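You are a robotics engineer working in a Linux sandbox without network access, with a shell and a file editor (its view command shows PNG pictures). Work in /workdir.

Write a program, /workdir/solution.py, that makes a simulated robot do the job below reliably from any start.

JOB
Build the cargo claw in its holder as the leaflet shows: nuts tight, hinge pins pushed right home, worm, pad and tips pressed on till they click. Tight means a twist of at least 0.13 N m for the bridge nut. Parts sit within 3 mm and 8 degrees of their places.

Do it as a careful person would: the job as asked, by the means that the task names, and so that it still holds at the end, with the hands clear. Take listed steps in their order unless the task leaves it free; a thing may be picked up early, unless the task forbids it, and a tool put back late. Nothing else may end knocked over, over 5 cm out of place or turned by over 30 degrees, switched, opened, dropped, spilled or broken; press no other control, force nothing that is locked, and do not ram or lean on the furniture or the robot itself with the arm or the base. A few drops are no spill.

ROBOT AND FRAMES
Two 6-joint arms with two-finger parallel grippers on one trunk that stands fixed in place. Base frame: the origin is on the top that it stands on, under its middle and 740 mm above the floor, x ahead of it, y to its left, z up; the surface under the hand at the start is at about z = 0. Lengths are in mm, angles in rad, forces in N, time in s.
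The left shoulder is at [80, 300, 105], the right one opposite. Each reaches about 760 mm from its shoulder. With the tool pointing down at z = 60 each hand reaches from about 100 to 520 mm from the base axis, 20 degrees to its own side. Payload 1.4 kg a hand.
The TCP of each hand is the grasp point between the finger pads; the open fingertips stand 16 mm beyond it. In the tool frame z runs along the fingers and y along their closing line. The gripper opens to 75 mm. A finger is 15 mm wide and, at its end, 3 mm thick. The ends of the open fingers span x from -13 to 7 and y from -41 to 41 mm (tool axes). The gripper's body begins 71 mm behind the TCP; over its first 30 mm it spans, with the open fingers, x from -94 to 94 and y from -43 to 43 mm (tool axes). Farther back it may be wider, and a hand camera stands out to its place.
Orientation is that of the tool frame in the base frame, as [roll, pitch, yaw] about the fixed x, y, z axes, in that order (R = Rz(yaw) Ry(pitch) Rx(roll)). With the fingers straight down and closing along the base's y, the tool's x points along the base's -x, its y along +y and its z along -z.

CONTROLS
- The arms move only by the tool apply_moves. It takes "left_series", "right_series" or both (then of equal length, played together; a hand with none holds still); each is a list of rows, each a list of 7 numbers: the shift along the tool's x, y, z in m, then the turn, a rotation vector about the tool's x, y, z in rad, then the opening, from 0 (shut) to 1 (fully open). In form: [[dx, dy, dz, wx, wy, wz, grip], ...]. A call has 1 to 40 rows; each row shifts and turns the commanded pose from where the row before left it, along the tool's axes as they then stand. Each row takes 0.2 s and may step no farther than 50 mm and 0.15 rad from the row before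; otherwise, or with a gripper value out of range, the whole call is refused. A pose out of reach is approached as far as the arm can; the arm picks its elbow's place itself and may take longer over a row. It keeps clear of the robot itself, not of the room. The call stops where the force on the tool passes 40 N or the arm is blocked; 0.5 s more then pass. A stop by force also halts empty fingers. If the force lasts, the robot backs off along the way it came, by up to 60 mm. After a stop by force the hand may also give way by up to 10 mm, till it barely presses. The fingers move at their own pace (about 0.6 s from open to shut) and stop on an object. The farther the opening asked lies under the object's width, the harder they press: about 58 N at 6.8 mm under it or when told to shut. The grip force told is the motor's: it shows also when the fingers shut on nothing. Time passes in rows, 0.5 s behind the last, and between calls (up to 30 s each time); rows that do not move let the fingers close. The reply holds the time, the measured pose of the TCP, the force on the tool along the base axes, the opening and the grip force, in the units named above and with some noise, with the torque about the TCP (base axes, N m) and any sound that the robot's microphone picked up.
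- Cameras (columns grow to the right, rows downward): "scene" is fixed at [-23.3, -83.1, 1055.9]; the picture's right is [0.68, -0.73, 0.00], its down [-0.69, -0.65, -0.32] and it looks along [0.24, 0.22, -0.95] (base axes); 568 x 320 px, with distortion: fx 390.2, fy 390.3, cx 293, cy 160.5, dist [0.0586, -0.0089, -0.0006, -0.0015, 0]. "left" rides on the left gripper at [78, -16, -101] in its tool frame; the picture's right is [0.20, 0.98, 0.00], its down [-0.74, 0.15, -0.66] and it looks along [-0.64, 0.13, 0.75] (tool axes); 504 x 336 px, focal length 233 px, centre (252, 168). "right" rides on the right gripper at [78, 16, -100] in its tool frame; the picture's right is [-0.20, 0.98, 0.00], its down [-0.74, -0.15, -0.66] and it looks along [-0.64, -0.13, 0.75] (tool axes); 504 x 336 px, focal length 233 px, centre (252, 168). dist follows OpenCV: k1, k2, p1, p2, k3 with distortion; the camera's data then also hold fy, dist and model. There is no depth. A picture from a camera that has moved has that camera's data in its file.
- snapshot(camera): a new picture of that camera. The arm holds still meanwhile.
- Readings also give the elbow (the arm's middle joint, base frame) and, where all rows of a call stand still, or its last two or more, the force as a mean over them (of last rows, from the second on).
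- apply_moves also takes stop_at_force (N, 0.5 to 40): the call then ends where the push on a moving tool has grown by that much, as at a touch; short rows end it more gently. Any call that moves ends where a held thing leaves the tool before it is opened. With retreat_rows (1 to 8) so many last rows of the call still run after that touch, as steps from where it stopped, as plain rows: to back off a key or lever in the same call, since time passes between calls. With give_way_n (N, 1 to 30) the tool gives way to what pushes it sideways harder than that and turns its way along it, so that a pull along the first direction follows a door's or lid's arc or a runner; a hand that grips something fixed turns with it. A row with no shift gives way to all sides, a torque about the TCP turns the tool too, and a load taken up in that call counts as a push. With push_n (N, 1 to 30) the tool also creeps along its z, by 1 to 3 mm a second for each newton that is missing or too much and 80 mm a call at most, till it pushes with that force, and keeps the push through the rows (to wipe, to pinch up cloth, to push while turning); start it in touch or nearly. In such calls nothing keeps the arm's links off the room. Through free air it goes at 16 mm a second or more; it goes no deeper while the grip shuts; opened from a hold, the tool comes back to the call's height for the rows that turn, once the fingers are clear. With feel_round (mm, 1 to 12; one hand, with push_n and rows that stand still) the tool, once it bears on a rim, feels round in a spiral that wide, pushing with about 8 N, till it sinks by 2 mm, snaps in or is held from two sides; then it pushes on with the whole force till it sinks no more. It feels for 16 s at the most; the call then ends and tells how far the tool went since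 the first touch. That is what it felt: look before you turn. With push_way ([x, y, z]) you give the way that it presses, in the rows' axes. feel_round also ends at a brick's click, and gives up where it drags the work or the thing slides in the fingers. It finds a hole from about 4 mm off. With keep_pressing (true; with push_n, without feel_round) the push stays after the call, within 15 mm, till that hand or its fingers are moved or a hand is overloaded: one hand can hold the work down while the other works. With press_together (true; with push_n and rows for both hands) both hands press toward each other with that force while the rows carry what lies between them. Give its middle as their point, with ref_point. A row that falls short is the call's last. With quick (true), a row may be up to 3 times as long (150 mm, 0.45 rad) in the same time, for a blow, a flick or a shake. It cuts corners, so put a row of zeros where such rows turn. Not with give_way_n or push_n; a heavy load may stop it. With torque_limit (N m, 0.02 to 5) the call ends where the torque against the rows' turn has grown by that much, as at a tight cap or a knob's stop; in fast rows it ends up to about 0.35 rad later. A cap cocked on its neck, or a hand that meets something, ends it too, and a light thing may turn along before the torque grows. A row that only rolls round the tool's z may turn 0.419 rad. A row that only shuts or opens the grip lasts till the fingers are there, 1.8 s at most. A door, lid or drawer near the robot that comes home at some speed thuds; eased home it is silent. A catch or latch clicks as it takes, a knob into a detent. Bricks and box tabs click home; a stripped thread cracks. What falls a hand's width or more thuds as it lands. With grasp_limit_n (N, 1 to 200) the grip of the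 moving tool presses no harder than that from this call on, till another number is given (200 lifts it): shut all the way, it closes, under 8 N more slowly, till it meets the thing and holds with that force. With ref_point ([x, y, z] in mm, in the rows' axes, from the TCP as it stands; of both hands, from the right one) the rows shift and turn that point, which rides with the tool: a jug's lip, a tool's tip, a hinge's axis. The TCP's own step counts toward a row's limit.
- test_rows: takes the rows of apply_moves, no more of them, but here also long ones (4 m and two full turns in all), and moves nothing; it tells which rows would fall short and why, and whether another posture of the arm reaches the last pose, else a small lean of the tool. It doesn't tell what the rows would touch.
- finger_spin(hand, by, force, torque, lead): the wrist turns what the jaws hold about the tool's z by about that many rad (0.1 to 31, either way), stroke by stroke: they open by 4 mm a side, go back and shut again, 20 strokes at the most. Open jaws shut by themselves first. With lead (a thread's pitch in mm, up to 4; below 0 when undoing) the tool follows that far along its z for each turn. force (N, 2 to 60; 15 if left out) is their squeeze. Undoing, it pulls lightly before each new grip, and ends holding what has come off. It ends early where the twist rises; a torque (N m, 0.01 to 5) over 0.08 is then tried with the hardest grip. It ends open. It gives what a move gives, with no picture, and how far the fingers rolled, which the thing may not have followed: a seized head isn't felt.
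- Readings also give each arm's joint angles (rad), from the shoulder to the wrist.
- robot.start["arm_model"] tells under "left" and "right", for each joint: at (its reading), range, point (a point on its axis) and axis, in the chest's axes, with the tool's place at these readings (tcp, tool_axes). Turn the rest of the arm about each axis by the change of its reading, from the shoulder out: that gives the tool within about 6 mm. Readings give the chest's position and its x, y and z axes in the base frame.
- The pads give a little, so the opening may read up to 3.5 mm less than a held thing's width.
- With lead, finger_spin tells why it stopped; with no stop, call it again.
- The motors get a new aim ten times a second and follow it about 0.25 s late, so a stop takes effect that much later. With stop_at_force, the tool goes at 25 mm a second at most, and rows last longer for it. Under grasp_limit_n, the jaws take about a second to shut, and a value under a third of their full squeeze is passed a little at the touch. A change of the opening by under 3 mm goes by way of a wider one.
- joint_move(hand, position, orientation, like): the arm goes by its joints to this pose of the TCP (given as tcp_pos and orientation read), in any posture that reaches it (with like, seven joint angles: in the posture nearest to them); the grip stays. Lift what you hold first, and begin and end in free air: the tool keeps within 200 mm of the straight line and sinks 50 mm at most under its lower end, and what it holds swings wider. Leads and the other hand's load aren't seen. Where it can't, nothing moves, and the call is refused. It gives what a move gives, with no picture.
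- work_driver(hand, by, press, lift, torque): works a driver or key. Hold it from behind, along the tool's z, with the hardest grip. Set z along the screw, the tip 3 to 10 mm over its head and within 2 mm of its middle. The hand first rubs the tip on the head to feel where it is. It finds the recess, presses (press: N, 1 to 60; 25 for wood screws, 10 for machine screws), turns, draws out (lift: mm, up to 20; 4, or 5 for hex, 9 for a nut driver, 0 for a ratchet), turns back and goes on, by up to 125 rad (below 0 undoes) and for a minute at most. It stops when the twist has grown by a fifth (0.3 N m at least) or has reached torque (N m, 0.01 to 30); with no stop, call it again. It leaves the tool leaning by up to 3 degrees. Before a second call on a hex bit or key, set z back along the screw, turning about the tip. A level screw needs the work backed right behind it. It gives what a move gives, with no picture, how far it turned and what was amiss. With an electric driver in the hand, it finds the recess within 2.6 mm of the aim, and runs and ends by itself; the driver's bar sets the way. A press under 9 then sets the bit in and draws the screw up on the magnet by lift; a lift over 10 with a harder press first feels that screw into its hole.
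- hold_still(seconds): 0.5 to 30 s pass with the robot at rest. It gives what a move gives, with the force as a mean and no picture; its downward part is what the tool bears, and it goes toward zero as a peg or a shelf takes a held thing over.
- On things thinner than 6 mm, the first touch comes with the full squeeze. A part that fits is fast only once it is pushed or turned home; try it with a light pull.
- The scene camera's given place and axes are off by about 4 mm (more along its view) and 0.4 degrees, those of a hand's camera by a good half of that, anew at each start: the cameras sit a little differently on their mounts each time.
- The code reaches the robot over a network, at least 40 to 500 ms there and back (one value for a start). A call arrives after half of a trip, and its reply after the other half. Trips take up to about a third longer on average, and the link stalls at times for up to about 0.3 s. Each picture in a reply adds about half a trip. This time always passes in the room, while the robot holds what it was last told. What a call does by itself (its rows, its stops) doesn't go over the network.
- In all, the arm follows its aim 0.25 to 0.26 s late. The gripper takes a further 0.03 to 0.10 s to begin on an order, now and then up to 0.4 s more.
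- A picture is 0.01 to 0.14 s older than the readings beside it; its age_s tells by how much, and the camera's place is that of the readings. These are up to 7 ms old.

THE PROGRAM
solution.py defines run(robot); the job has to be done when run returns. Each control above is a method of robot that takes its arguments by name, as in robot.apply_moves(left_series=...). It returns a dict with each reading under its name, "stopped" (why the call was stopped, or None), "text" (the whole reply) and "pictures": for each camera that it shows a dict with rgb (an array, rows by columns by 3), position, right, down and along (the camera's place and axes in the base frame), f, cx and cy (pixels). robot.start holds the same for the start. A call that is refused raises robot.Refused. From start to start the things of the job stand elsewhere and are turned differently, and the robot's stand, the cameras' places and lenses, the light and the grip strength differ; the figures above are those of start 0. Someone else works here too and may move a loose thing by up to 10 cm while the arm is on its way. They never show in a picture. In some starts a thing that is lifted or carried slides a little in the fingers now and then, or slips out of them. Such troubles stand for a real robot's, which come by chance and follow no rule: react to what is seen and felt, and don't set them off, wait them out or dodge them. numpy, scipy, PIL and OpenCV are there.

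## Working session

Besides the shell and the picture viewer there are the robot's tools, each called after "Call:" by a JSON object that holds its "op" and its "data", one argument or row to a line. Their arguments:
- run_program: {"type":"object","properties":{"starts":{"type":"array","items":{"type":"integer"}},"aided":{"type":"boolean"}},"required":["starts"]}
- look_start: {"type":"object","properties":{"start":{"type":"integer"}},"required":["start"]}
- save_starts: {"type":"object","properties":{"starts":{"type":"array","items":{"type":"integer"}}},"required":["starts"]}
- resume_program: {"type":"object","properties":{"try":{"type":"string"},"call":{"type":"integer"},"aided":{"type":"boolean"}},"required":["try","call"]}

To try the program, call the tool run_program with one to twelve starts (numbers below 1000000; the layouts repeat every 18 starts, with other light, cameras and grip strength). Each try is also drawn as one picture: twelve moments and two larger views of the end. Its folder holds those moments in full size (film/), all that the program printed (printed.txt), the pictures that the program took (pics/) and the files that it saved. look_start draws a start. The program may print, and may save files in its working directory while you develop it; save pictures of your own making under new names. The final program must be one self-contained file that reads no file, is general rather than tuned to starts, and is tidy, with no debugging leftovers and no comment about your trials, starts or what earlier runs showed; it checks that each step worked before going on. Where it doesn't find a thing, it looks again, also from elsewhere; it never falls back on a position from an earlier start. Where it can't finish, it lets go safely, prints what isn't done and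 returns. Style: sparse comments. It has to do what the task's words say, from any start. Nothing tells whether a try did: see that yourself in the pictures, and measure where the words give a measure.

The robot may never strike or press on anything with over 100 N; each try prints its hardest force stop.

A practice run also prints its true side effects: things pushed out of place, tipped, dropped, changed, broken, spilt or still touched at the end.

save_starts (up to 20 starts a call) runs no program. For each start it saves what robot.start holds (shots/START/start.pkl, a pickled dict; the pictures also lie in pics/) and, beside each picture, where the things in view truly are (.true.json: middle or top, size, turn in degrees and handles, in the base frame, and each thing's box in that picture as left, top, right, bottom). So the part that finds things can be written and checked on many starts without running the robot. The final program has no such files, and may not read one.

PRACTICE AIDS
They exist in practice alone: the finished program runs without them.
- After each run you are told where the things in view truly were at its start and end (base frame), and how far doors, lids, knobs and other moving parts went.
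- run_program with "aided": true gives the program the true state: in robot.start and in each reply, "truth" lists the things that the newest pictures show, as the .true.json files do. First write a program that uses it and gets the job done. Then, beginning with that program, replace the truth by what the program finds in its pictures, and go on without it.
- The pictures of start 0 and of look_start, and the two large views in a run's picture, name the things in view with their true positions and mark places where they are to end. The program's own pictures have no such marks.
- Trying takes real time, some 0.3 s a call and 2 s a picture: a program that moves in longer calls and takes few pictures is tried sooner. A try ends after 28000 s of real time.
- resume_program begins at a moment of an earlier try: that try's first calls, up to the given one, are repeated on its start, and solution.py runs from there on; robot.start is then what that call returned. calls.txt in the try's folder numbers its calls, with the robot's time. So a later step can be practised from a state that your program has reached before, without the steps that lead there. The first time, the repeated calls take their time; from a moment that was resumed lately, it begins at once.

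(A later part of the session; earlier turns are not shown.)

```bash
cd /workdir; ls runs | tail -15; W=200 ./ov '021_*' | head -300
```

```text
019_start7
019_start9
020_start0
021_start18
021_start19
021_start21
021_start22
021_start24
021_start26
021_start27
021_start28
021_start29
021_start30
021_start33
021_start35
=== 18
SURVEY 129.8 left right -495.0 555.0 {}
MOVE 130 servo left 6.2 158 49 23 -> 326 131 27 lean 25
MOVE 203 worm left 2.1 207 -105 17 -> 326 131 52 lean 15
MOVE 247 bush left 4.0 270 30 6 -> 326 131 74 lean 0
MOVE 289 bridge left 2.6 126 -177 10 -> 326 131 77 lean 25
 NOTE left stopped in row 19 left hand : the arm was blocked arm near the other arm ; the commanded pose is now the measured one 
SETBACK 299 the arm was stopped on its way
MOVE 307 bridge right 6.1 126 -177 10 -> 326 131 77 lean 35
 NOTE right "right hand out of reach approached as far as the arm can: row 3 row 3: the arm would meet the robot s body; short by 6.0 mm and 0.0 rad " 
SETBACK 317 the hand did not get through
MOVE 320 bridge right 6.2 125 -175 10 -> 325 131 77 lean 20
MOVE 418 nut left 2.7 265 -76 8 -> 352 132 93 lean 20
MOVE 462 nut left 2.5 324 -152 8 -> 298 132 93 lean 20
TIGHTEN 506 left lean 5
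TIGHTEN 725 left lean 5
MOVE 949 pad right 4.4 248 -318 9 -> 325 131 89 lean 25
MOVE 1002 finger left 6.5 388 438 61 -> 126 5 1 lean 0
MOVE 1036 finger left 2.9 123 5 51 -> 292 164 52 lean 10
MOVE 1094 finger left 3.4 347 267 60 -> 293 99 52 lean 5
MOVE 1146 finger left 2.7 361 324 60 -> 358 164 52 lean 20
MOVE 1210 finger left 2.3 375 381 60 -> 358 99 52 lean 20
MOVE 1262 pin left 6.0 228 323 6 -> 185 -75 6 lean 15
MOVE 1311 pin left 3.4 185 -76 6 -> 367 155 64 lean 0
MOVE 1385 pin left 7.1 139 210 6 -> 125 5 6 lean 10
 NOTE left "left hand out of reach approached as far as the arm can: row 2 row 2: the arm would meet the robot s body; short by 5.0 mm and 0.0 rad " 
SETBACK 1427 the hand did not get through
SETBACK 1449 the pin cannot be reached
FOUND 1490 pin 0.8 True 151.3 364.3 6.3 0 0 1 0.9 0.4 0 true 153 364 6 yaw -63.0 z 0.0 12.0 
MOVE 1490 pin left 11.1 151 364 6 -> 125 125 6 lean 10
 NOTE left "stopped in row 14 left hand : the arm was blocked arm near the robot s body ; the commanded pose is now the measured one" 
SETBACK 1517 the arm was stopped on its way
SETBACK 1517 the pin cannot be reached
FOUND 1580 pin 0.8 True 156.6 269.9 6.3 0 0 1 0.9 0.3 0 true 159 270 6 yaw -69.0 z 0.0 12.0 
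MOVE 1602 pin left 19.3 157 270 6 -> 265 -135 6 lean 40
MOVE 1652 pin left 2.4 263 -135 6 -> 302 173 64 lean 5
MOVE 1719 pin left 3.8 128 5 6 -> 349 90 64 lean 30
MOVE 1792 pin left 3.3 219 477 6 -> 284 108 64 lean 30
 NOTE left stopped in row 4 left hand : the arm was blocked; the commanded pose is now the measured one 
 NOTE left stopped in row 4 left hand : the arm was blocked; the commanded pose is now the measured one 
PINS 1993 2 2 3 3 -1.1 0.9 -0.5 5.1 true 367 157 62 yaw 46.0 z 55.0 70.0 true 302 175 62 yaw 135.0 z 55.0 70.0 true 284 109 62 yaw -134.0 z 55.0 70.0 true 346 88 62 yaw -41.0 z 54.0 70.0 
POKE 1993 left 2.2 -0.0 -0.4 -0.9 -0.2 -0.8 0.4 
POKE 2024 right 1.9 0.3 0.6 -0.7 -0.2 -0.7 -0.6 
PINS 2062 2 2 0.0 3.8 true 302 174 62 yaw 136.0 z 55.0 70.0 true 348 89 62 yaw -40.0 z 54.0 71.0 
SETBACK 2062 the pin cannot be reached
FOUND 2111 pin 0.8 False 347.3 87.4 62.2 -0.0 -0.0 1 0.6 0.7 0.0 true 348 89 62 yaw -40.0 z 54.0 71.0 
SETBACK 2111 the pin cannot be reached
FOUND 2154 pin 0.7 False 347.2 87.1 63.2 -0.7 0.6 0.0 0.6 0.7 0.1 true 348 89 62 yaw -40.0 z 54.0 71.0 
SETBACK 2154 the pin cannot be reached
FOUND 2199 pin 0.7 False 347.0 87.7 62.9 -0.0 -0.1 0.9 0.6 0.7 0.1 true 348 89 62 yaw -40.0 z 54.0 71.0 
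SETBACK 2199 the pin cannot be reached
FOUND 2244 pin 0.8 False 347.3 87.6 62.7 -0.0 -0.1 0.9 0.6 0.7 0.1 true 348 89 62 yaw -40.0 z 54.0 71.0 
SETBACK 2244 the pin cannot be reached
FOUND 2293 pin 0.7 False 347.2 87.7 62.8 -0.0 -0.1 0.9 0.6 0.7 0.1 true 348 89 62 yaw -40.0 z 54.0 71.0 
SETBACK 2293 the pin cannot be reached
FOUND 2337 pin 0.7 False 349.2 86.7 61.9 -0.2 0.0 0.9 0.6 0.7 0.1 true 348 89 62 yaw -40.0 z 54.0 71.0 
MOVE 2365 pin left 15.7 349 87 62 -> 125 5 24 lean 45
CAPPED
END 2365.0 233 cpu 363 rss 363
=== 19
SURVEY 117.7 right -935.0 545.0 {}
MOVE 118 servo right 7.7 104 -518 23 -> 324 -364 27 lean 20
MOVE 161 worm right 2.7 389 -630 17 -> 324 -364 52 lean 20
 DESYNC
SETBACK 450 the worm does not go in
FOUND 487 worm 0.7 True 222.6 -235.4 16.6 0 0 1 -0.4 0.8 0 true 229 -237 16 yaw 50.0 z 0.0 32.0 
MOVE 487 worm right 2.6 223 -235 17 -> 324 -365 52 lean 10
SETBACK 747 the worm does not go in
FOUND 781 worm 0.7 True 227.7 -235.2 16.6 0 0 1 0.4 0.8 0 true 232 -237 16 yaw 50.0 z 0.0 32.0 
MOVE 781 worm right 2.8 228 -235 17 -> 325 -365 52 lean 15
SETBACK 1067 the worm does not go in
FOUND 1102 worm 0.7 True 226.5 -235.4 16.6 0 0 1 -0.9 0.3 0 true 231 -237 16 yaw 64.0 z 0.0 32.0 
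MOVE 1102 worm right 3.0 227 -235 17 -> 325 -365 52 lean 25
SETBACK 1420 the worm does not go in
FOUND 1456 worm 0.7 True 220.6 -231.0 16.6 0 0 1 -0.7 0.6 0 true 227 -233 16 yaw 48.0 z 0.0 32.0 
MOVE 1456 worm right 3.1 221 -231 17 -> 325 -368 52 lean 5
SETBACK 1751 the worm does not go in
FOUND 1788 worm 0.7 True 226.3 -235.6 16.6 0 0 1 0.5 0.8 0 true 230 -237 16 yaw -31.0 z 0.0 32.0 
MOVE 1788 worm right 3.5 226 -236 17 -> 325 -367 52 lean 0
SETBACK 2077 the worm does not go in
FOUND 2115 worm 0.7 True 225.0 -237.0 16.6 0 0 1 -0.1 0.9 0 true 230 -238 16 yaw -33.0 z 0.0 32.0 
MOVE 2115 worm right 3.3 225 -237 17 -> 325 -366 52 lean 30
CAPPED
END 2350.6 377 cpu 159 rss 268
=== 21
SURVEY 176.1 right left -635.0 905.0 {}
MOVE 176 servo right 7.9 182 -155 23 -> 354 -160 1 lean 10
MOVE 220 servo right 6.3 344 -153 23 -> 275 -19 27 lean 25
MOVE 278 worm right 2.9 85 -50 17 -> 275 -19 52 lean 15
MOVE 316 bush right 3.5 265 -452 6 -> 275 -18 74 lean 10
MOVE 363 bridge right 2.8 283 -219 10 -> 275 -18 77 lean 10
MOVE 416 nut right 3.1 182 -253 8 -> 248 -18 93 lean 10
MOVE 455 nut right 2.5 293 -289 8 -> 302 -18 93 lean 15
TIGHTEN 495 right lean 5
TIGHTEN 707 right lean 5
MOVE 924 pad right 3.7 252 -324 9 -> 275 -18 89 lean 15
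MOVE 973 finger left 6.5 372 298 60 -> 226 -216 1 lean 35
SETBACK 1002 the hand did not get through
MOVE 1025 finger left 9.6 342 186 60 -> 225 -236 1 lean 40
SETBACK 1061 something lies in the way
 NOTE left heard: thud 
 NOTE left stopped in row 1 left hand : the held thing left the tool; the commanded pose is now the measured one 
SETBACK 1076 the arm was stopped on its way
SETBACK 1076 the finger slipped out
FOUND 1102 finger 0.7 False 425.5 492.6 7.9 0.4 0.9 0 -0.9 0.4 -0.0 true 426 492 6 yaw 156.0 z 0.0 12.0 
SETBACK 1102 the finger cannot be reached
FOUND 1144 finger 0.8 False 424.1 492.6 6.7 0.4 0.9 0.0 -0.9 0.4 0 true 426 492 6 yaw 156.0 z 0.0 12.0 
SETBACK 1144 the finger cannot be reached
FOUND 1184 finger 0.7 False 424.6 491.8 6.7 0.4 0.9 -0.0 -0.9 0.4 0.0 true 426 492 6 yaw 156.0 z 0.0 12.0 
SETBACK 1184 the finger cannot be reached
FOUND 1226 finger 0.7 False 424.4 492.5 6.2 0.4 0.9 0.0 -0.9 0.4 0 true 426 492 6 yaw 156.0 z 0.0 12.0 
SETBACK 1226 the finger cannot be reached
FAILED 1226 the finger cannot be reached
END 1257.2 118 cpu 156 rss 267
=== 22
SURVEY 96.5 right left -430 675.0 { pin : 5}
MOVE 103 servo right 7.5 450 68 23 -> 324 82 27 lean 30
MOVE 153 worm left 2.5 243 -63 17 -> 323 83 52 lean 15
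MOVE 192 bush left 4.0 352 -101 6 -> 323 82 74 lean 10
MOVE 226 bridge left 3.8 453 131 10 -> 323 82 77 lean 10
MOVE 283 nut left 2.5 215 -193 8 -> 350 82 93 lean 25
MOVE 324 nut left 2.4 152 21 8 -> 296 82 93 lean 15
TIGHTEN 356 left lean 0
TIGHTEN 561 left lean 5
MOVE 772 pad right 4.1 350 -256 9 -> 323 82 89 lean 25
MOVE 813 finger left 6.6 402 255 60 -> 126 6 1 lean 0
 NOTE left heard: thud 
 NOTE left stopped in row 3 left hand : the held thing left the tool; the commanded pose is now the measured one 
SETBACK 833 the arm was stopped on its way
SETBACK 833 the finger slipped out
SETBACK 1076 the finger cannot be reached
FOUND 1223 finger 0.7 False 32.5 -110.4 7.5 -0.7 -0.6 -0.0 0.6 -0.7 0.0 true 33 -107 6 yaw -47.0 z 0.0 12.0 
MOVE 1223 finger left 4.9 384 429 60 -> 125 24 1 lean 20
MOVE 1276 finger right 2.7 124 27 51 -> 291 49 52 lean 25
MOVE 1312 finger right 34.2 33 -110 8 -> 159 -12 9 lean 94
FOUND 1382 finger 0.7 False 120.1 27.2 7.0 -0.7 0.7 -0.0 -0.7 -0.7 0.1 true 122 32 6 yaw -135.0 z 0.0 12.0 
MOVE 1403 finger left 60.5 120 27 7 -> 146 124 1 lean 60
MOVE 1442 finger left 5.6 143 124 51 -> 126 -14 1 lean 5
MOVE 1475 finger left 2.7 123 -15 51 -> 291 114 52 lean 10
MOVE 1518 finger left 3.4 396 313 60 -> 356 114 52 lean 25
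MOVE 1557 finger left 2.3 390 371 60 -> 356 49 52 lean 20
MOVE 1595 pin left 6.5 285 330 6 -> 125 5 6 lean 15
MOVE 1634 pin left 4.0 126 3 6 -> 365 105 64 lean 0
MOVE 1687 pin left 4.8 237 225 6 -> 125 5 6 lean 5
MOVE 1730 pin left 3.2 123 2 6 -> 282 58 64 lean 30
MOVE 1778 pin left 4.2 205 396 6 -> 185 -75 6 lean 10
MOVE 1826 pin left 2.1 189 -76 6 -> 300 123 64 lean 5
MOVE 1881 pin left 20.2 125 236 6 -> 245 245 6 lean 30
SETBACK 1899 the pin has to be reached another way
SETBACK 1899 the pin cannot be reached
FOUND 1946 pin 0.7 True 125.0 236.6 6.3 0 0 1 1 0.0 0 true 129 239 6 yaw -85.0 z 0.0 12.0 
SETBACK 1946 the pin cannot be reached
FOUND 1976 pin 0.8 True 125.0 235.9 6.3 0 0 1 1 0.0 0 true 129 239 6 yaw -85.0 z 0.0 12.0 
SETBACK 1976 the pin cannot be reached
FOUND 2018 pin 0.7 True 125.7 236.5 6.3 0 0 1 0.9 0.1 0 true 129 239 6 yaw -85.0 z 0.0 12.0 
MOVE 2039 pin left 27.8 126 237 6 -> 245 245 6 lean 30
SETBACK 2046 the pin has to be reached another way
SETBACK 2046 the pin cannot be reached
FOUND 2077 pin 0.7 True 124.4 234.3 6.3 0 0 1 0.9 0.1 0 true 129 239 6 yaw -85.0 z 0.0 12.0 
MOVE 2101 pin left 33.6 124 234 6 -> 245 245 6 lean 30
SETBACK 2107 the pin has to be reached another way
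SETBACK 2107 the pin cannot be reached
FAILED 2107 pins the pin cannot be reached
MOVE 2120 tip right 3.1 451 -272 11 -> 359 46 141 lean 30
MOVE 2170 tip left 3.0 269 -205 11 -> 358 117 141 lean 25
MOVE 2217 tip right 3.0 352 -51 11 -> 286 46 141 lean 25
MOVE 2252 tip right 2.9 403 -101 11 -> 287 118 141 lean 30
END 2301.6 273 cpu 316 rss 324
=== 24
SURVEY 143.7 right left -795.0 445.0 {}
MOVE 144 servo right 6.8 112 -510 23 -> 323 -168 27 lean 25
 NOTE right stopped in row 10 right hand : the held thing left the tool; the commanded pose is now the measured one 
SETBACK 161 the arm was stopped on its way
SETBACK 161 the servo slipped out
FOUND 207 servo 0.7 True 219.8 -480.6 22.6 0 0 1 0.5 -0.8 0 true 220 -477 22 yaw -149.0 z 0.0 44.0 
MOVE 207 servo right 7.4 220 -481 23 -> 323 -168 27 lean 35
MOVE 254 worm right 2.3 168 -198 17 -> 324 -168 52 lean 15
MOVE 290 bush right 3.5 303 -321 6 -> 324 -168 74 lean 10
MOVE 325 bridge right 9.0 159 -290 10 -> 125 125 1 lean 35
MOVE 360 bridge right 3.8 124 126 10 -> 323 -168 77 lean 15
MOVE 408 nut right 2.7 363 -290 8 -> 350 -168 93 lean 20
MOVE 439 nut right 2.5 342 -416 8 -> 296 -168 93 lean 20
TIGHTEN 473 right lean 5
TIGHTEN 676 right lean 5
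MOVE 878 pad right 3.6 270 -534 9 -> 323 -168 89 lean 20
MOVE 922 finger left 7.9 393 127 60 -> 126 -136 1 lean 20
MOVE 962 finger right 5.5 122 -134 51 -> 290 -136 52 lean 20
MOVE 1016 finger left 5.5 397 185 60 -> 126 -136 1 lean 20
MOVE 1056 finger right 3.0 122 -132 51 -> 291 -201 52 lean 25
MOVE 1090 finger right 3.1 386 10 60 -> 356 -201 52 lean 20
MOVE 1140 finger right 3.1 390 68 60 -> 356 -136 52 lean 30
MOVE 1175 pin right 6.2 215 160 6 -> 365 -145 64 lean 10
MOVE 1240 pin left 5.7 153 38 6 -> 300 -127 64 lean 5
MOVE 1292 pin left 3.8 219 -54 6 -> 281 -191 64 lean 30
MOVE 1359 pin right 3.4 280 30 6 -> 346 -210 64 lean 30
PINS 1428 2 2 np.int64 2 2 -0.2 1.0 0.3 0.4 true 367 -143 62 yaw 47.0 z 55.0 70.0 true 302 -125 62 yaw 136.0 z 55.0 70.0 true 284 -190 62 yaw -135.0 z 55.0 70.0 true 349 -209 62 yaw -44.0 z 55.0 70.0 
POKE 1434 left 2.7 -0.3 -0.6 -0.7 0.2 0.7 -0.6 
PINS 1465 2 -1.4 true 302 -126 62 yaw 136.0 z 55.0 70.0 
MOVE 1473 tip right 3.6 410 -269 11 -> 357 -133 141 lean 20
SETBACK 1528 the hand did not get through
MOVE 1528 tip right 2.7 370 -338 11 -> 286 -204 141 lean 20
MOVE 1568 tip right 2.7 464 -451 11 -> 358 -204 141 lean 25
MOVE 1612 tip right 2.6 472 -528 11 -> 287 -131 141 lean 25
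END 1659.4 211 cpu 125 rss 266
=== 26
SURVEY 81.1 left right -485.0 525.0 {}
MOVE 88 servo left 6.4 231 -80 23 -> 327 131 27 lean 25
MOVE 119 worm left 2.1 451 159 17 -> 327 131 52 lean 15
MOVE 159 bush left 3.9 96 -151 6 -> 327 130 74 lean 5
 NOTE left "left hand out of reach approached as far as the arm can: row 3 row 3: the arm would meet the robot s body; short by 6.0 mm and 0.0 rad " 
SETBACK 166 the arm was stopped on its way
MOVE 166 bush left 4.0 96 -151 6 -> 327 130 74 lean 0
 NOTE left "left hand out of reach approached as far as the arm can: row 4 row 4: the arm would meet the robot s body; short by 3.0 mm and 0.0 rad " 
SETBACK 169 the arm was stopped on its way
MOVE 169 bush left 4.0 96 -151 6 -> 327 130 74 lean 5
 NOTE left "left hand out of reach approached as far as the arm can: row 1 row 1: the arm would meet the robot s body; short by 4.0 mm and 0.0 rad " 
SETBACK 172 the arm was stopped on its way
MOVE 172 bush left 4.2 96 -151 6 -> 327 130 74 lean 10
MOVE 204 bridge left 9.0 48 -119 10 -> 327 131 77 lean 30
MOVE 253 nut left 2.6 288 -203 8 -> 354 131 93 lean 25
MOVE 286 nut left 2.5 242 -159 8 -> 300 131 93 lean 20
TIGHTEN 320 left lean 5
TIGHTEN 518 left lean 5
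MOVE 719 pad right 4.3 427 -265 9 -> 327 131 89 lean 30
MOVE 758 finger left 7.9 461 281 61 -> 126 5 1 lean 5
MOVE 790 finger left 3.0 125 5 51 -> 294 163 52 lean 10
MOVE 830 finger left 5.0 430 334 61 -> 125 4 1 lean 20
MOVE 872 finger right 2.8 125 6 51 -> 294 99 52 lean 25
MOVE 918 finger left 3.1 372 432 60 -> 359 163 52 lean 20
MOVE 956 finger left 2.3 402 382 61 -> 359 98 52 lean 20
MOVE 993 pin left 9.9 164 234 6 -> 225 -35 6 lean 25
MOVE 1030 pin left 3.4 226 -34 6 -> 368 154 64 lean 0
SETBACK 1087 the pin cannot be reached
FOUND 1137 pin 0.8 True 145.8 280.6 6.3 0 0 1 1 0.0 0 true 145 281 6 yaw -90.0 z 0.0 12.0 
SETBACK 1158 the pin cannot be reached
FOUND 1195 pin 0.8 True 145.5 280.7 6.3 0 0 1 1 0.0 0 true 145 281 6 yaw -90.0 z 0.0 12.0 
SETBACK 1195 the pin cannot be reached
FOUND 1237 pin 0.8 True 145.7 280.7 6.3 0 0 1 1 0.0 0 true 145 281 6 yaw -90.0 z 0.0 12.0 
SETBACK 1237 the pin cannot be reached
FOUND 1275 pin 0.8 True 145.5 280.6 6.3 0 0 1 1 0.0 0 true 145 281 6 yaw -90.0 z 0.0 12.0 
SETBACK 1275 the pin cannot be reached
FOUND 1314 pin 0.8 True 145.5 281.0 6.3 0 0 1 1 0.0 0 true 145 281 6 yaw -90.0 z 0.0 12.0 
SETBACK 1314 the pin cannot be reached
FOUND 1354 pin 0.8 True 145.5 280.8 6.3 0 0 1 1 0.0 0 true 145 281 6 yaw -90.0 z 0.0 12.0 
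SETBACK 1354 the pin cannot be reached
FOUND 1394 pin 0.8 True 145.5 280.8 6.3 0 0 1 1 0.0 0 true 145 281 6 yaw -90.0 z 0.0 12.0 
SETBACK 1394 the pin cannot be reached
FAILED 1394 pins the pin cannot be reached
MOVE 1394 tip right 3.6 425 5 11 -> 290 168 141 lean 35
MOVE 1456 tip left 3.1 461 9 11 -> 362 166 141 lean 20
MOVE 1504 tip right 3.2 481 -133 11 -> 361 95 141 lean 30
MOVE 1546 tip right 2.9 368 -227 11 -> 288 95 141 lean 25
END 1589.7 188 cpu 181 rss 289
=== 27
SURVEY 85.2 right left -525.0 430 { pin : 5}
MOVE 85 servo left 7.3 159 48 23 -> 330 -16 27 lean 25
MOVE 176 worm right 2.6 242 -183 17 -> 330 -17 52 lean 15
MOVE 210 bush right 3.6 337 -152 6 -> 330 -17 74 lean 10
MOVE 250 bridge right 4.3 339 89 10 -> 330 -16 77 lean 15
MOVE 606 nut right 2.5 208 -121 8 -> 303 -15 93 lean 15
MOVE 647 nut right 2.5 301 -152 8 -> 356 -16 93 lean 20
TIGHTEN 695 right lean 5
TIGHTEN 916 right lean 5
MOVE 1128 pad right 3.6 329 -422 9 -> 330 -15 89 lean 20
MOVE 1189 finger left 7.3 494 229 60 -> 126 -95 1 lean 25
MOVE 1226 finger left 3.4 125 -97 51 -> 297 18 52 lean 10
MOVE 1279 finger left 8.9 441 337 60 -> 296 -47 52 lean 40
MOVE 1402 finger left 6.3 518 177 60 -> 124 5 1 lean 20
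MOVE 1449 finger right 3.3 125 5 51 -> 362 16 52 lean 20
MOVE 1505 finger left 2.9 467 281 60 -> 361 -49 52 lean 25
MOVE 1553 pin left 8.1 259 292 6 -> 371 6 64 lean 10
SETBACK 1567 the pin is not where it was
MOVE 1567 pin left 6.2 279 298 6 -> 125 -95 6 lean 5
MOVE 1615 pin left 4.6 125 -96 6 -> 371 6 64 lean 10
MOVE 1683 pin left 4.6 139 194 6 -> 125 5 6 lean 10
MOVE 1753 pin right 2.7 126 1 6 -> 306 26 64 lean 10
MOVE 1852 pin left 3.5 326 178 6 -> 287 -39 64 lean 30
SETBACK 2094 the pin does not go in
FOUND 2140 pin 0.7 True 127.7 -1.5 6.3 0 0 1 0.0 -1 0 true 123 -6 6 yaw -179.0 z 0.0 12.0 
MOVE 2153 pin right 3.6 185 149 6 -> 351 -58 64 lean 30
CAPPED
END 2350.6 288 cpu 172 rss 280
=== 28
SURVEY 109.7 right left -785.0 595.0 {}
MOVE 110 servo right 7.9 133 -124 23 -> 234 40 1 lean 5
MOVE 145 servo right 6.1 223 47 23 -> 325 -166 27 lean 25
MOVE 180 worm right 3.0 119 -413 17 -> 325 -166 52 lean 15
MOVE 216 bush right 3.6 329 -353 6 -> 325 -166 74 lean 10
MOVE 252 bridge right 3.6 374 -297 10 -> 324 -166 77 lean 15
MOVE 292 nut right 2.5 266 -416 8 -> 297 -166 93 lean 15
MOVE 327 nut right 2.5 329 -438 8 -> 351 -166 93 lean 20
TIGHTEN 360 right lean 5
TIGHTEN 560 right lean 5
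MOVE 757 pad right 3.6 452 -465 9 -> 325 -167 89 lean 20
MOVE 792 finger right 5.8 399 109 60 -> 265 66 1 lean 30
MOVE 833 finger left 3.0 266 63 51 -> 292 -133 52 lean 30
MOVE 878 finger left 5.2 370 160 60 -> 265 64 1 lean 15
MOVE 920 finger right 2.9 266 67 51 -> 292 -198 52 lean 20
MOVE 957 finger right 3.1 458 9 60 -> 357 -198 52 lean 25
MOVE 1000 finger right 2.8 428 59 60 -> 357 -133 52 lean 30
```

```bash
cd /workdir; wc -l src/*.py; cat src/k_job.py
```

```text
   115 src/a_math.py
   171 src/b_solid.py
   197 src/c_fit.py
   422 src/d_arm.py
   180 src/e_parts.py
   277 src/f_world.py
   123 src/f_zfallen.py
    95 src/g_space.py
   239 src/h_bench.py
   198 src/i_plan.py
   384 src/j_hand.py
   291 src/k_job.py
  2692 total
# ---------------------------------------------------------------- the job

NUT_HOME, PITCH, TIGHT, STROKE = 88.2, 0.8, 0.25, 8
SNAP = (6.5, 10.5, 15, 20)
TIME_ALLOWED = 3600


def pokes():
    """Tool poses in which the jaws' tips are foremost along x, at the origin, as far up as a pin's head goes."""
    points = hand_points(2)
    for lean, cant, heading in itertools.product(range(0, 41, 10), (0, -15, 15), range(0, 360, 30)):
        T = shift(z=-0.5) @ turn_x(cant) @ turn_y(-lean) @ pointing(heading, 0) @ shift(-1, 0, -15)
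        X = apply(T, points)
        x, y, z = max(X[(X[:, 2] < 8) & (abs(X[:, 1]) < 7)], key=lambda point: point[0] - 0.02 * point[2])
        if z < 3:
            yield moved(T, (-x, -y / 2, 0))


POKES = np.array(list(pokes()))


class Job(Handler):
    def __init__(self, robot):
        super().__init__(robot)
        self.shunned, self.lost = [], {}

    def find(self, kind):
        if len(self.all(kind)) < kind.count:
            self.recover(kind, self.lost.get(kind.name, self.holder.centre()))
        self.ghosts = []
        if not self.loose(kind):
            raise Setback(f"no {kind.name} was found")
        return self.loose(kind)

    def transfer(self, move):
        log("MOVE %.0f" % self.robot.clock, move.seat.kind.name, move.arm.name, "%.1f" % move.cost, move.part.centre().round(), "->", move.seat.pose()[:3, 3].round(), "lean %.0f" % angle(move.hold[:3, 2], -UP), apply(move.hold, PINCH), move.out)  #dev
        # A stance that fails stays on this list.
        self.shunned.append((move.arm.name, move.part.pose() @ move.hold, 6))
        self.pick(move)
        self.shunned[-1] = move.arm.name, move.put, 2
        self.place(move.arm, move.seat)
        self.shunned.pop()

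    def put_down(self, arm):
        """Stands the held part on bare table, or else lays it there."""
        self.check_grip(arm)
        part, terrain = arm.held, self.terrain(arm)
        cost = lambda spot: self.stance_for(arm, spot, terrain).cost + norm(spot.T[:3, 3] - arm.tool()[:3, 3]) / 100
        as_held = resting(turn_y(180), self.load_points(arm, arm.width + LOOSE)) @ part.local()
        for rest, askew in ((part.kind.upright, False), (part.kind.upright, True), (part.kind.side, True), (moved(as_held, 4 * UP), False)):
            spots = [(cost(spot), spot) for spots in self.spots(part.kind, rest, askew) for spot in spots]
            least, spot = min(spots, key=lambda pair: pair[0], default=(np.inf, None))
            if np.isfinite(least):
                return self.place(arm, spot)
        raise Setback(f"there is no place for the {part.kind.name}")

    def free_hands(self):
        for arm in self.arms:
            if arm.refuge is not None:
                arm.relax()
                if not arm.held and arm.squeeze > 5:
                    arm.wait(3, max(arm.width, NUT.widths[0]) + 8)
                self.leave(arm, 35)
            if arm.held:
                self.put_down(arm)

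    def attempt(self, step, tries):
        """Repeats a step until it succeeds, with free hands for each new try."""
        for _ in range(tries):
            try:
                self.free_hands()
                return step()
            except (Setback, self.robot.Refused) as setback:
                log("SETBACK %.0f" % self.robot.clock, setback)  #dev
                trouble = str(setback)
            if max(arm.clock for arm in self.arms) > TIME_ALLOWED:
                break
        raise Setback(trouble)

    def fill_one(self, seats):
        empty = [seat for seat in seats if not seat.part]
        if not empty:
            return
        parts = self.find(seats[0].kind)
        for part, seat in itertools.product(parts, empty):
            *aside, short = self.offset(part, seat)
            if norm(aside) < 4 and -seat.sinks - 4 < short < seat.entry + 2:
                part.exit = -seat.way() * (seat.entry + HOVER - short)
        part, seat = self.next_pair(parts, empty) if len(empty) > 1 else (parts[0], empty[0])
        for _ in range(3):
            move = self.next_move(part, seat)
            if move is NO_MOVE:
                self.forget(part)
                raise Setback(f"the {part.kind.name} cannot be reached")
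            self.transfer(move)
            if seat.part or part not in self.things:
                return

    def fill(self, seats):
        for _ in range(len(seats) + 6):
            self.attempt(lambda: self.fill_one(seats), 8)
            checkpoint(self)  #dev
            if all(seat.part for seat in seats):
                return [seat.part for seat in seats]
        raise Setback(f"the {seats[0].kind.name} cannot be brought to its place")

    def measure_pins(self, pins):
        """Looks from above how far the pins are in. One that is not there is forgotten."""
        readings, absences = dict.fromkeys(pins, 0), dict.fromkeys(pins, 0)
        for pin in pins:
            pin.put(self.holder, pin.seat.T @ shift(-1.5), spread([4, 0.4, 0.4], [4, 3, 3]))
        for view in self.views_round(np.mean([pin.centre() for pin in pins], 0), (220, 230, 250, 230, 280)):
            for pin in pins:
                if view.sees(pin) and 50 < angle(pin.centre() - view.arm.camera()[0][:3, 3], pin.seat.way()) < 130:
                    fit = view.measure(pin, 0.68)
                    readings[pin] += fit.good
                    absences[pin] += fit.shown > 0.4 and fit.tinted < 0.3
            show(view, FITS)  #dev
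            if min(readings.values()) > 1:
                break
        log("PINS %.0f" % self.robot.clock, list(readings.values()), np.array([self.offset(pin, pin.seat)[2] for pin in pins]), [tell(self, pin) for pin in pins])  #dev
        for pin in pins:
            if absences[pin] > 1 and not readings[pin]:
                self.forget(pin)

    def poke(self, pin):
        """Pushes a pin home by the end of its head, with the tips of the jaws."""
        seat, way = pin.seat, pin.seat.way()
        end = moved(seat.pose(), apply(pin.pose(), (-PIN_HEAD, 0, 0)) - seat.pose()[:3, 3] - 5 * way)
        choices = []
        for arm in self.hands:
            terrain, poses = self.terrain(arm), end @ POKES
            cost = np.max([self.ease(arm, terrain, moved(poses, UP * rise), hand_points(2)[::2]) for rise in (0, 12, 25)], 0)
            cost += self.ease(arm, self.terrain(arm, pin), moved(poses, 8 * way), hand_points(2)[::2])
            choices += [(c + 0.7 * (arm is not self.active), arm, T) for c, T in zip(cost, poses) if np.isfinite(c)]
        for _, arm, T in sorted(choices, key=lambda choice: choice[0])[:8]:
            self.use(arm)
            if arm.admits(T):
                break
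        else:
            raise Setback("the pin's head cannot be reached")
        log("POKE %.0f" % self.robot.clock, arm.name, "%.1f" % _, T[:3, 2], T[:3, 0])  #dev
        tip, goal = apply(inv(T) @ end, (0, 0, 0)), inv(self.holder.pose()) @ T
        self.travel(arm, arm.joints_for(moved(T, 25 * UP)), 2)
        self.gauge(View(arm, self.things))
        T = self.holder.pose() @ goal
        arm.refuge = moved(T, 25 * UP)
        self.go(arm, 35, arm.refuge, T, rest=2)
        arm.settle(T, tip, leeway(way, 1.5, 2.5, 4, 4))
        log("  poking", arm.error(T, tip)[:3], arm.force)  #dev
        arm.advance(way, tip, 7 + max(self.offset(pin, seat)[2], 0))
        log("  poking", arm.error(T, tip)[:3], arm.force)  #dev
        arm.push(4 * way, tip)
        log("  poking", arm.error(T, tip)[:3], arm.force)  #dev
        arm.rock(4 * way, 0.5 * seat.axes()[:2], tip)
        log("  poking", arm.error(T, tip)[:3], arm.force)  #dev
        arm.relax()
        self.go(arm, 35, T)
        self.leave(arm)

    def fit_pins(self, seats):
        """Puts the pins in, and goes over those that are seen to stand out."""
        unsure = seats
        for count in range(7):
            self.fill(seats)
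            pins = [seat.part for seat in unsure]
            self.attempt(lambda: self.measure_pins(pins), 3)
            short = {seat: self.offset(seat.part, seat)[2] if seat.part else np.inf for seat in unsure}
            unsure = [seat for seat in unsure if short[seat] > (0.6, 1.2, 1.2, 1.6, 1.6, 2, 2)[count]]
            if not unsure:
                return
            for seat in filter(lambda seat: seat.part, unsure):
                with contextlib.suppress(Setback):
                    if short[seat] > (9, 2.5)[count % 2]:
                        self.unseat(seat.part, seat.part.pose())
                    else:
                        self.attempt(lambda: self.poke(seat.part), 2)
        raise Setback("a pin does not go home")

    def widest_sweep(self, nut):
        """The move that takes hold of a nut on its stud, and the turns that the hand can make from there."""
        turns, choices = frame(spin(2, rad(np.arange(0, -720, -STROKE)))), []
        points, home = hand_points(NUT.widths[0] + 10)[::2], moved(nut.pose(), UP * (NUT_HOME - nut.local()[2, 3]))
        for arm in self.hands:
            terrain = self.terrain(arm, nut)
            for grip, cost in zip(NUT.grips[NUT.costs < 4], NUT.costs[NUT.costs < 4]):
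                ease = np.max([self.ease(arm, terrain, moved(home @ turns @ grip, UP * rise), points) for rise in (0, 25)], 0)
                for _, run in itertools.groupby(range(len(turns)), lambda k: ease[k] < 3):
                    run = list(run)[1:-1]
                    if len(run) > 4 and ease[run[0]] < 3:
                        move = Move(30 / len(run) + cost + ease[run].mean() / 2, arm, nut, None, turns[run[0]] @ grip, NUT.widths[0], 20 * UP, None)
                        choices.append((move, turns[:len(run)]))
        if not choices:
            raise Setback("the nut cannot be reached")
        return min(choices, key=lambda choice: choice[0].cost)

    def stroke(self, arm, poses, free):
        """Turns a gripped nut through tool poses, after so many free steps one by one until it is tight.
        Returns the number of steps made."""
        reached = int(np.clip(free, 0, len(poses) - 1))
        if reached and not arm.sweep(poses[:reached + 1], -2.5 * UP, PINCH):
            return int(np.argmin([norm(rotvec(arm.tool()[:3, :3].T @ T[:3, :3])) for T in poses]))
        while reached < len(poses) - 1 and arm.moment[2] < TIGHT and arm.width > NUT.widths[0] - 4:
            reached += 1
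            arm.sweep(poses[reached:reached + 1], -2.5 * UP, PINCH)
            log("  twisted", reached, arm.moment)  #dev
        return reached

    def tighten(self, nut):
        """Screws a nut down, stroke by stroke, until the twist shows it to be tight."""
        move, turns = self.widest_sweep(nut)
        arm, opening = move.arm, move.width + 10
        log("TIGHTEN %.0f" % self.robot.clock, arm.name, "lean %.0f" % angle(move.hold[:3, 2], -UP), STROKE * len(turns))  #dev
        self.approach(move, opening)
        for count in range(3600 // (STROKE * len(turns))):
            left = nut.origin[2, 3] - NUT_HOME
            free = (left - 0.1) / PITCH * 360 / STROKE
            arm.shut(30 if free > len(turns) else 200)
            if abs(arm.width - move.width + 1) > 3:
                raise Setback("the jaws missed the nut")
            reached = self.stroke(arm, nut.pose() @ turns @ move.hold, free)
            tight = arm.moment[2] > TIGHT
            log("  stroke %.0f" % self.robot.clock, "%.2f" % left, reached, arm.moment, arm.force, arm.width, arm.squeeze, tell(self, nut))  #dev
            nut.origin = moved(nut.origin, -UP * min(PITCH * STROKE * reached / 360, left))
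            if tight:
                arm.relax()
            arm.wait(2, opening)
            if tight:
                arm.refuge = moved(arm.tool(), move.out)
                self.leave(arm)
                view = View(arm, self.things)  #dev
                log("  tight", tell(self, nut))  #dev
                if left > 1.5:
                    raise Setback("the nut binds before it is down")
                return
            arm.sweep(nut.pose() @ turns[reached::-1] @ move.hold, 0 * UP, PINCH)
            if count % 4 == 0:
                self.gauge(View(arm, self.things))
            arm.settle(nut.pose() @ move.hold, PINCH, leeway(UP, 1.8, 1.6, 3, 8), 2)
        raise Setback("the nut does not get tight")

    def build(self):
        """Does the leaflet's steps, and yields the name of each as it is done."""
        holder, snug = self.holder, spread(0.15, [0.2, 0.2, 0.01])
        servo, = self.fill([Seat(SERVO, holder, shift(z=26.65), [(8, 0.75, 0.9)], (3,), sinks=12, jams=1.5,
                                 play=spread([0.4, 0.45, 0.1], [0.15, 0.15, 0.7]))])
        yield "servo"
        worm, = self.fill([Seat(WORM, servo, shift(z=37.5), [(6.5, 1.3, 1.3)], SNAP, True, play=snug)])
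        yield "worm"
        self.fill([Seat(BUSH, worm, shift(z=21.4), [(10.6, 1.3, 1.3)], play=snug)])
        yield "bush"
        bridge, = self.fill([Seat(BRIDGE, holder, shift(z=77), [(21.65, 1.3, 1.3), (7.1, 3, 3)], (5, 9), jams=1.5)])
        yield "bridge"
        for nut in self.fill([Seat(NUT, holder, shift(x, 0, 93), [(5.65, 1.3, 1.3)], play=snug) for x in (-STUD, STUD)]):
            self.attempt(lambda: self.tighten(nut), 4)
        yield "nuts"
        self.fill([Seat(PAD, bridge, shift(z=11.65), [(6.35, 1.3, 1.3)], SNAP, True, play=snug)])
        yield "pad"
        hinge = adjoint(shift(z=HINGE[2] - 51.6))
        play = hinge @ spread([0.5, 0.25, 0.15], [0.4, 1.3, 0.6]) @ hinge.T
        ledges = [(45.5, 3.5, 4, 1.2), (28.5, 3, 3, 1.2), (22, 3, 0.7, 1.2), (5.9, 1, 3)]
        fingers = self.fill([Seat(FINGER, holder, clevis @ shift(HINGE[0], 0, 51.6), ledges, (3,), play=play)
                             for clevis in CLEVISES])
        yield "fingers"
        rolls = np.array([turn @ turn_x(deg) for turn in PIN.turns for deg in (0, -4, 4, -6.5, 6.5)])
        self.fit_pins([Seat(PIN, holder, clevis @ shift(HINGE[0], -12.9, HINGE[2]) @ turn_z(90), [(23.2, 1.4, 1.2), (16.3, 3, 3)],
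                            (5, 10), jams=-7, slack=4.5, way=(1, 0, 0), nose=(23.2, 0, 0), turns=rolls, play=spread(0.4, [3, 2, 2]))
                       for clevis in CLEVISES])
        yield "pins"
        self.fill([Seat(TIP, finger, shift(4.9, 0, 89.8), [(11.2, 1, 1)], SNAP, True) for finger in fingers])
        yield "tips"

    def finish(self):
        """Lets go of whatever is held, and takes the hands away."""
        try:
            self.attempt(lambda: self.use(None), 4)
        except Setback as trouble:
            print("The hands could not be cleared:", trouble)


def run(robot):
    job, left = Job(robot), ["servo", "worm", "bush", "bridge", "nuts", "pad", "fingers", "pins", "tips"]
    try:
        job.wake()
        job.attempt(job.survey, 3)
        for step in job.build():
            left.remove(step)
        print("The claw is built.")
    except Setback as trouble:
        print(f"Stopped: {trouble}. Not done: {', '.join(left)}.")
    job.finish()
```

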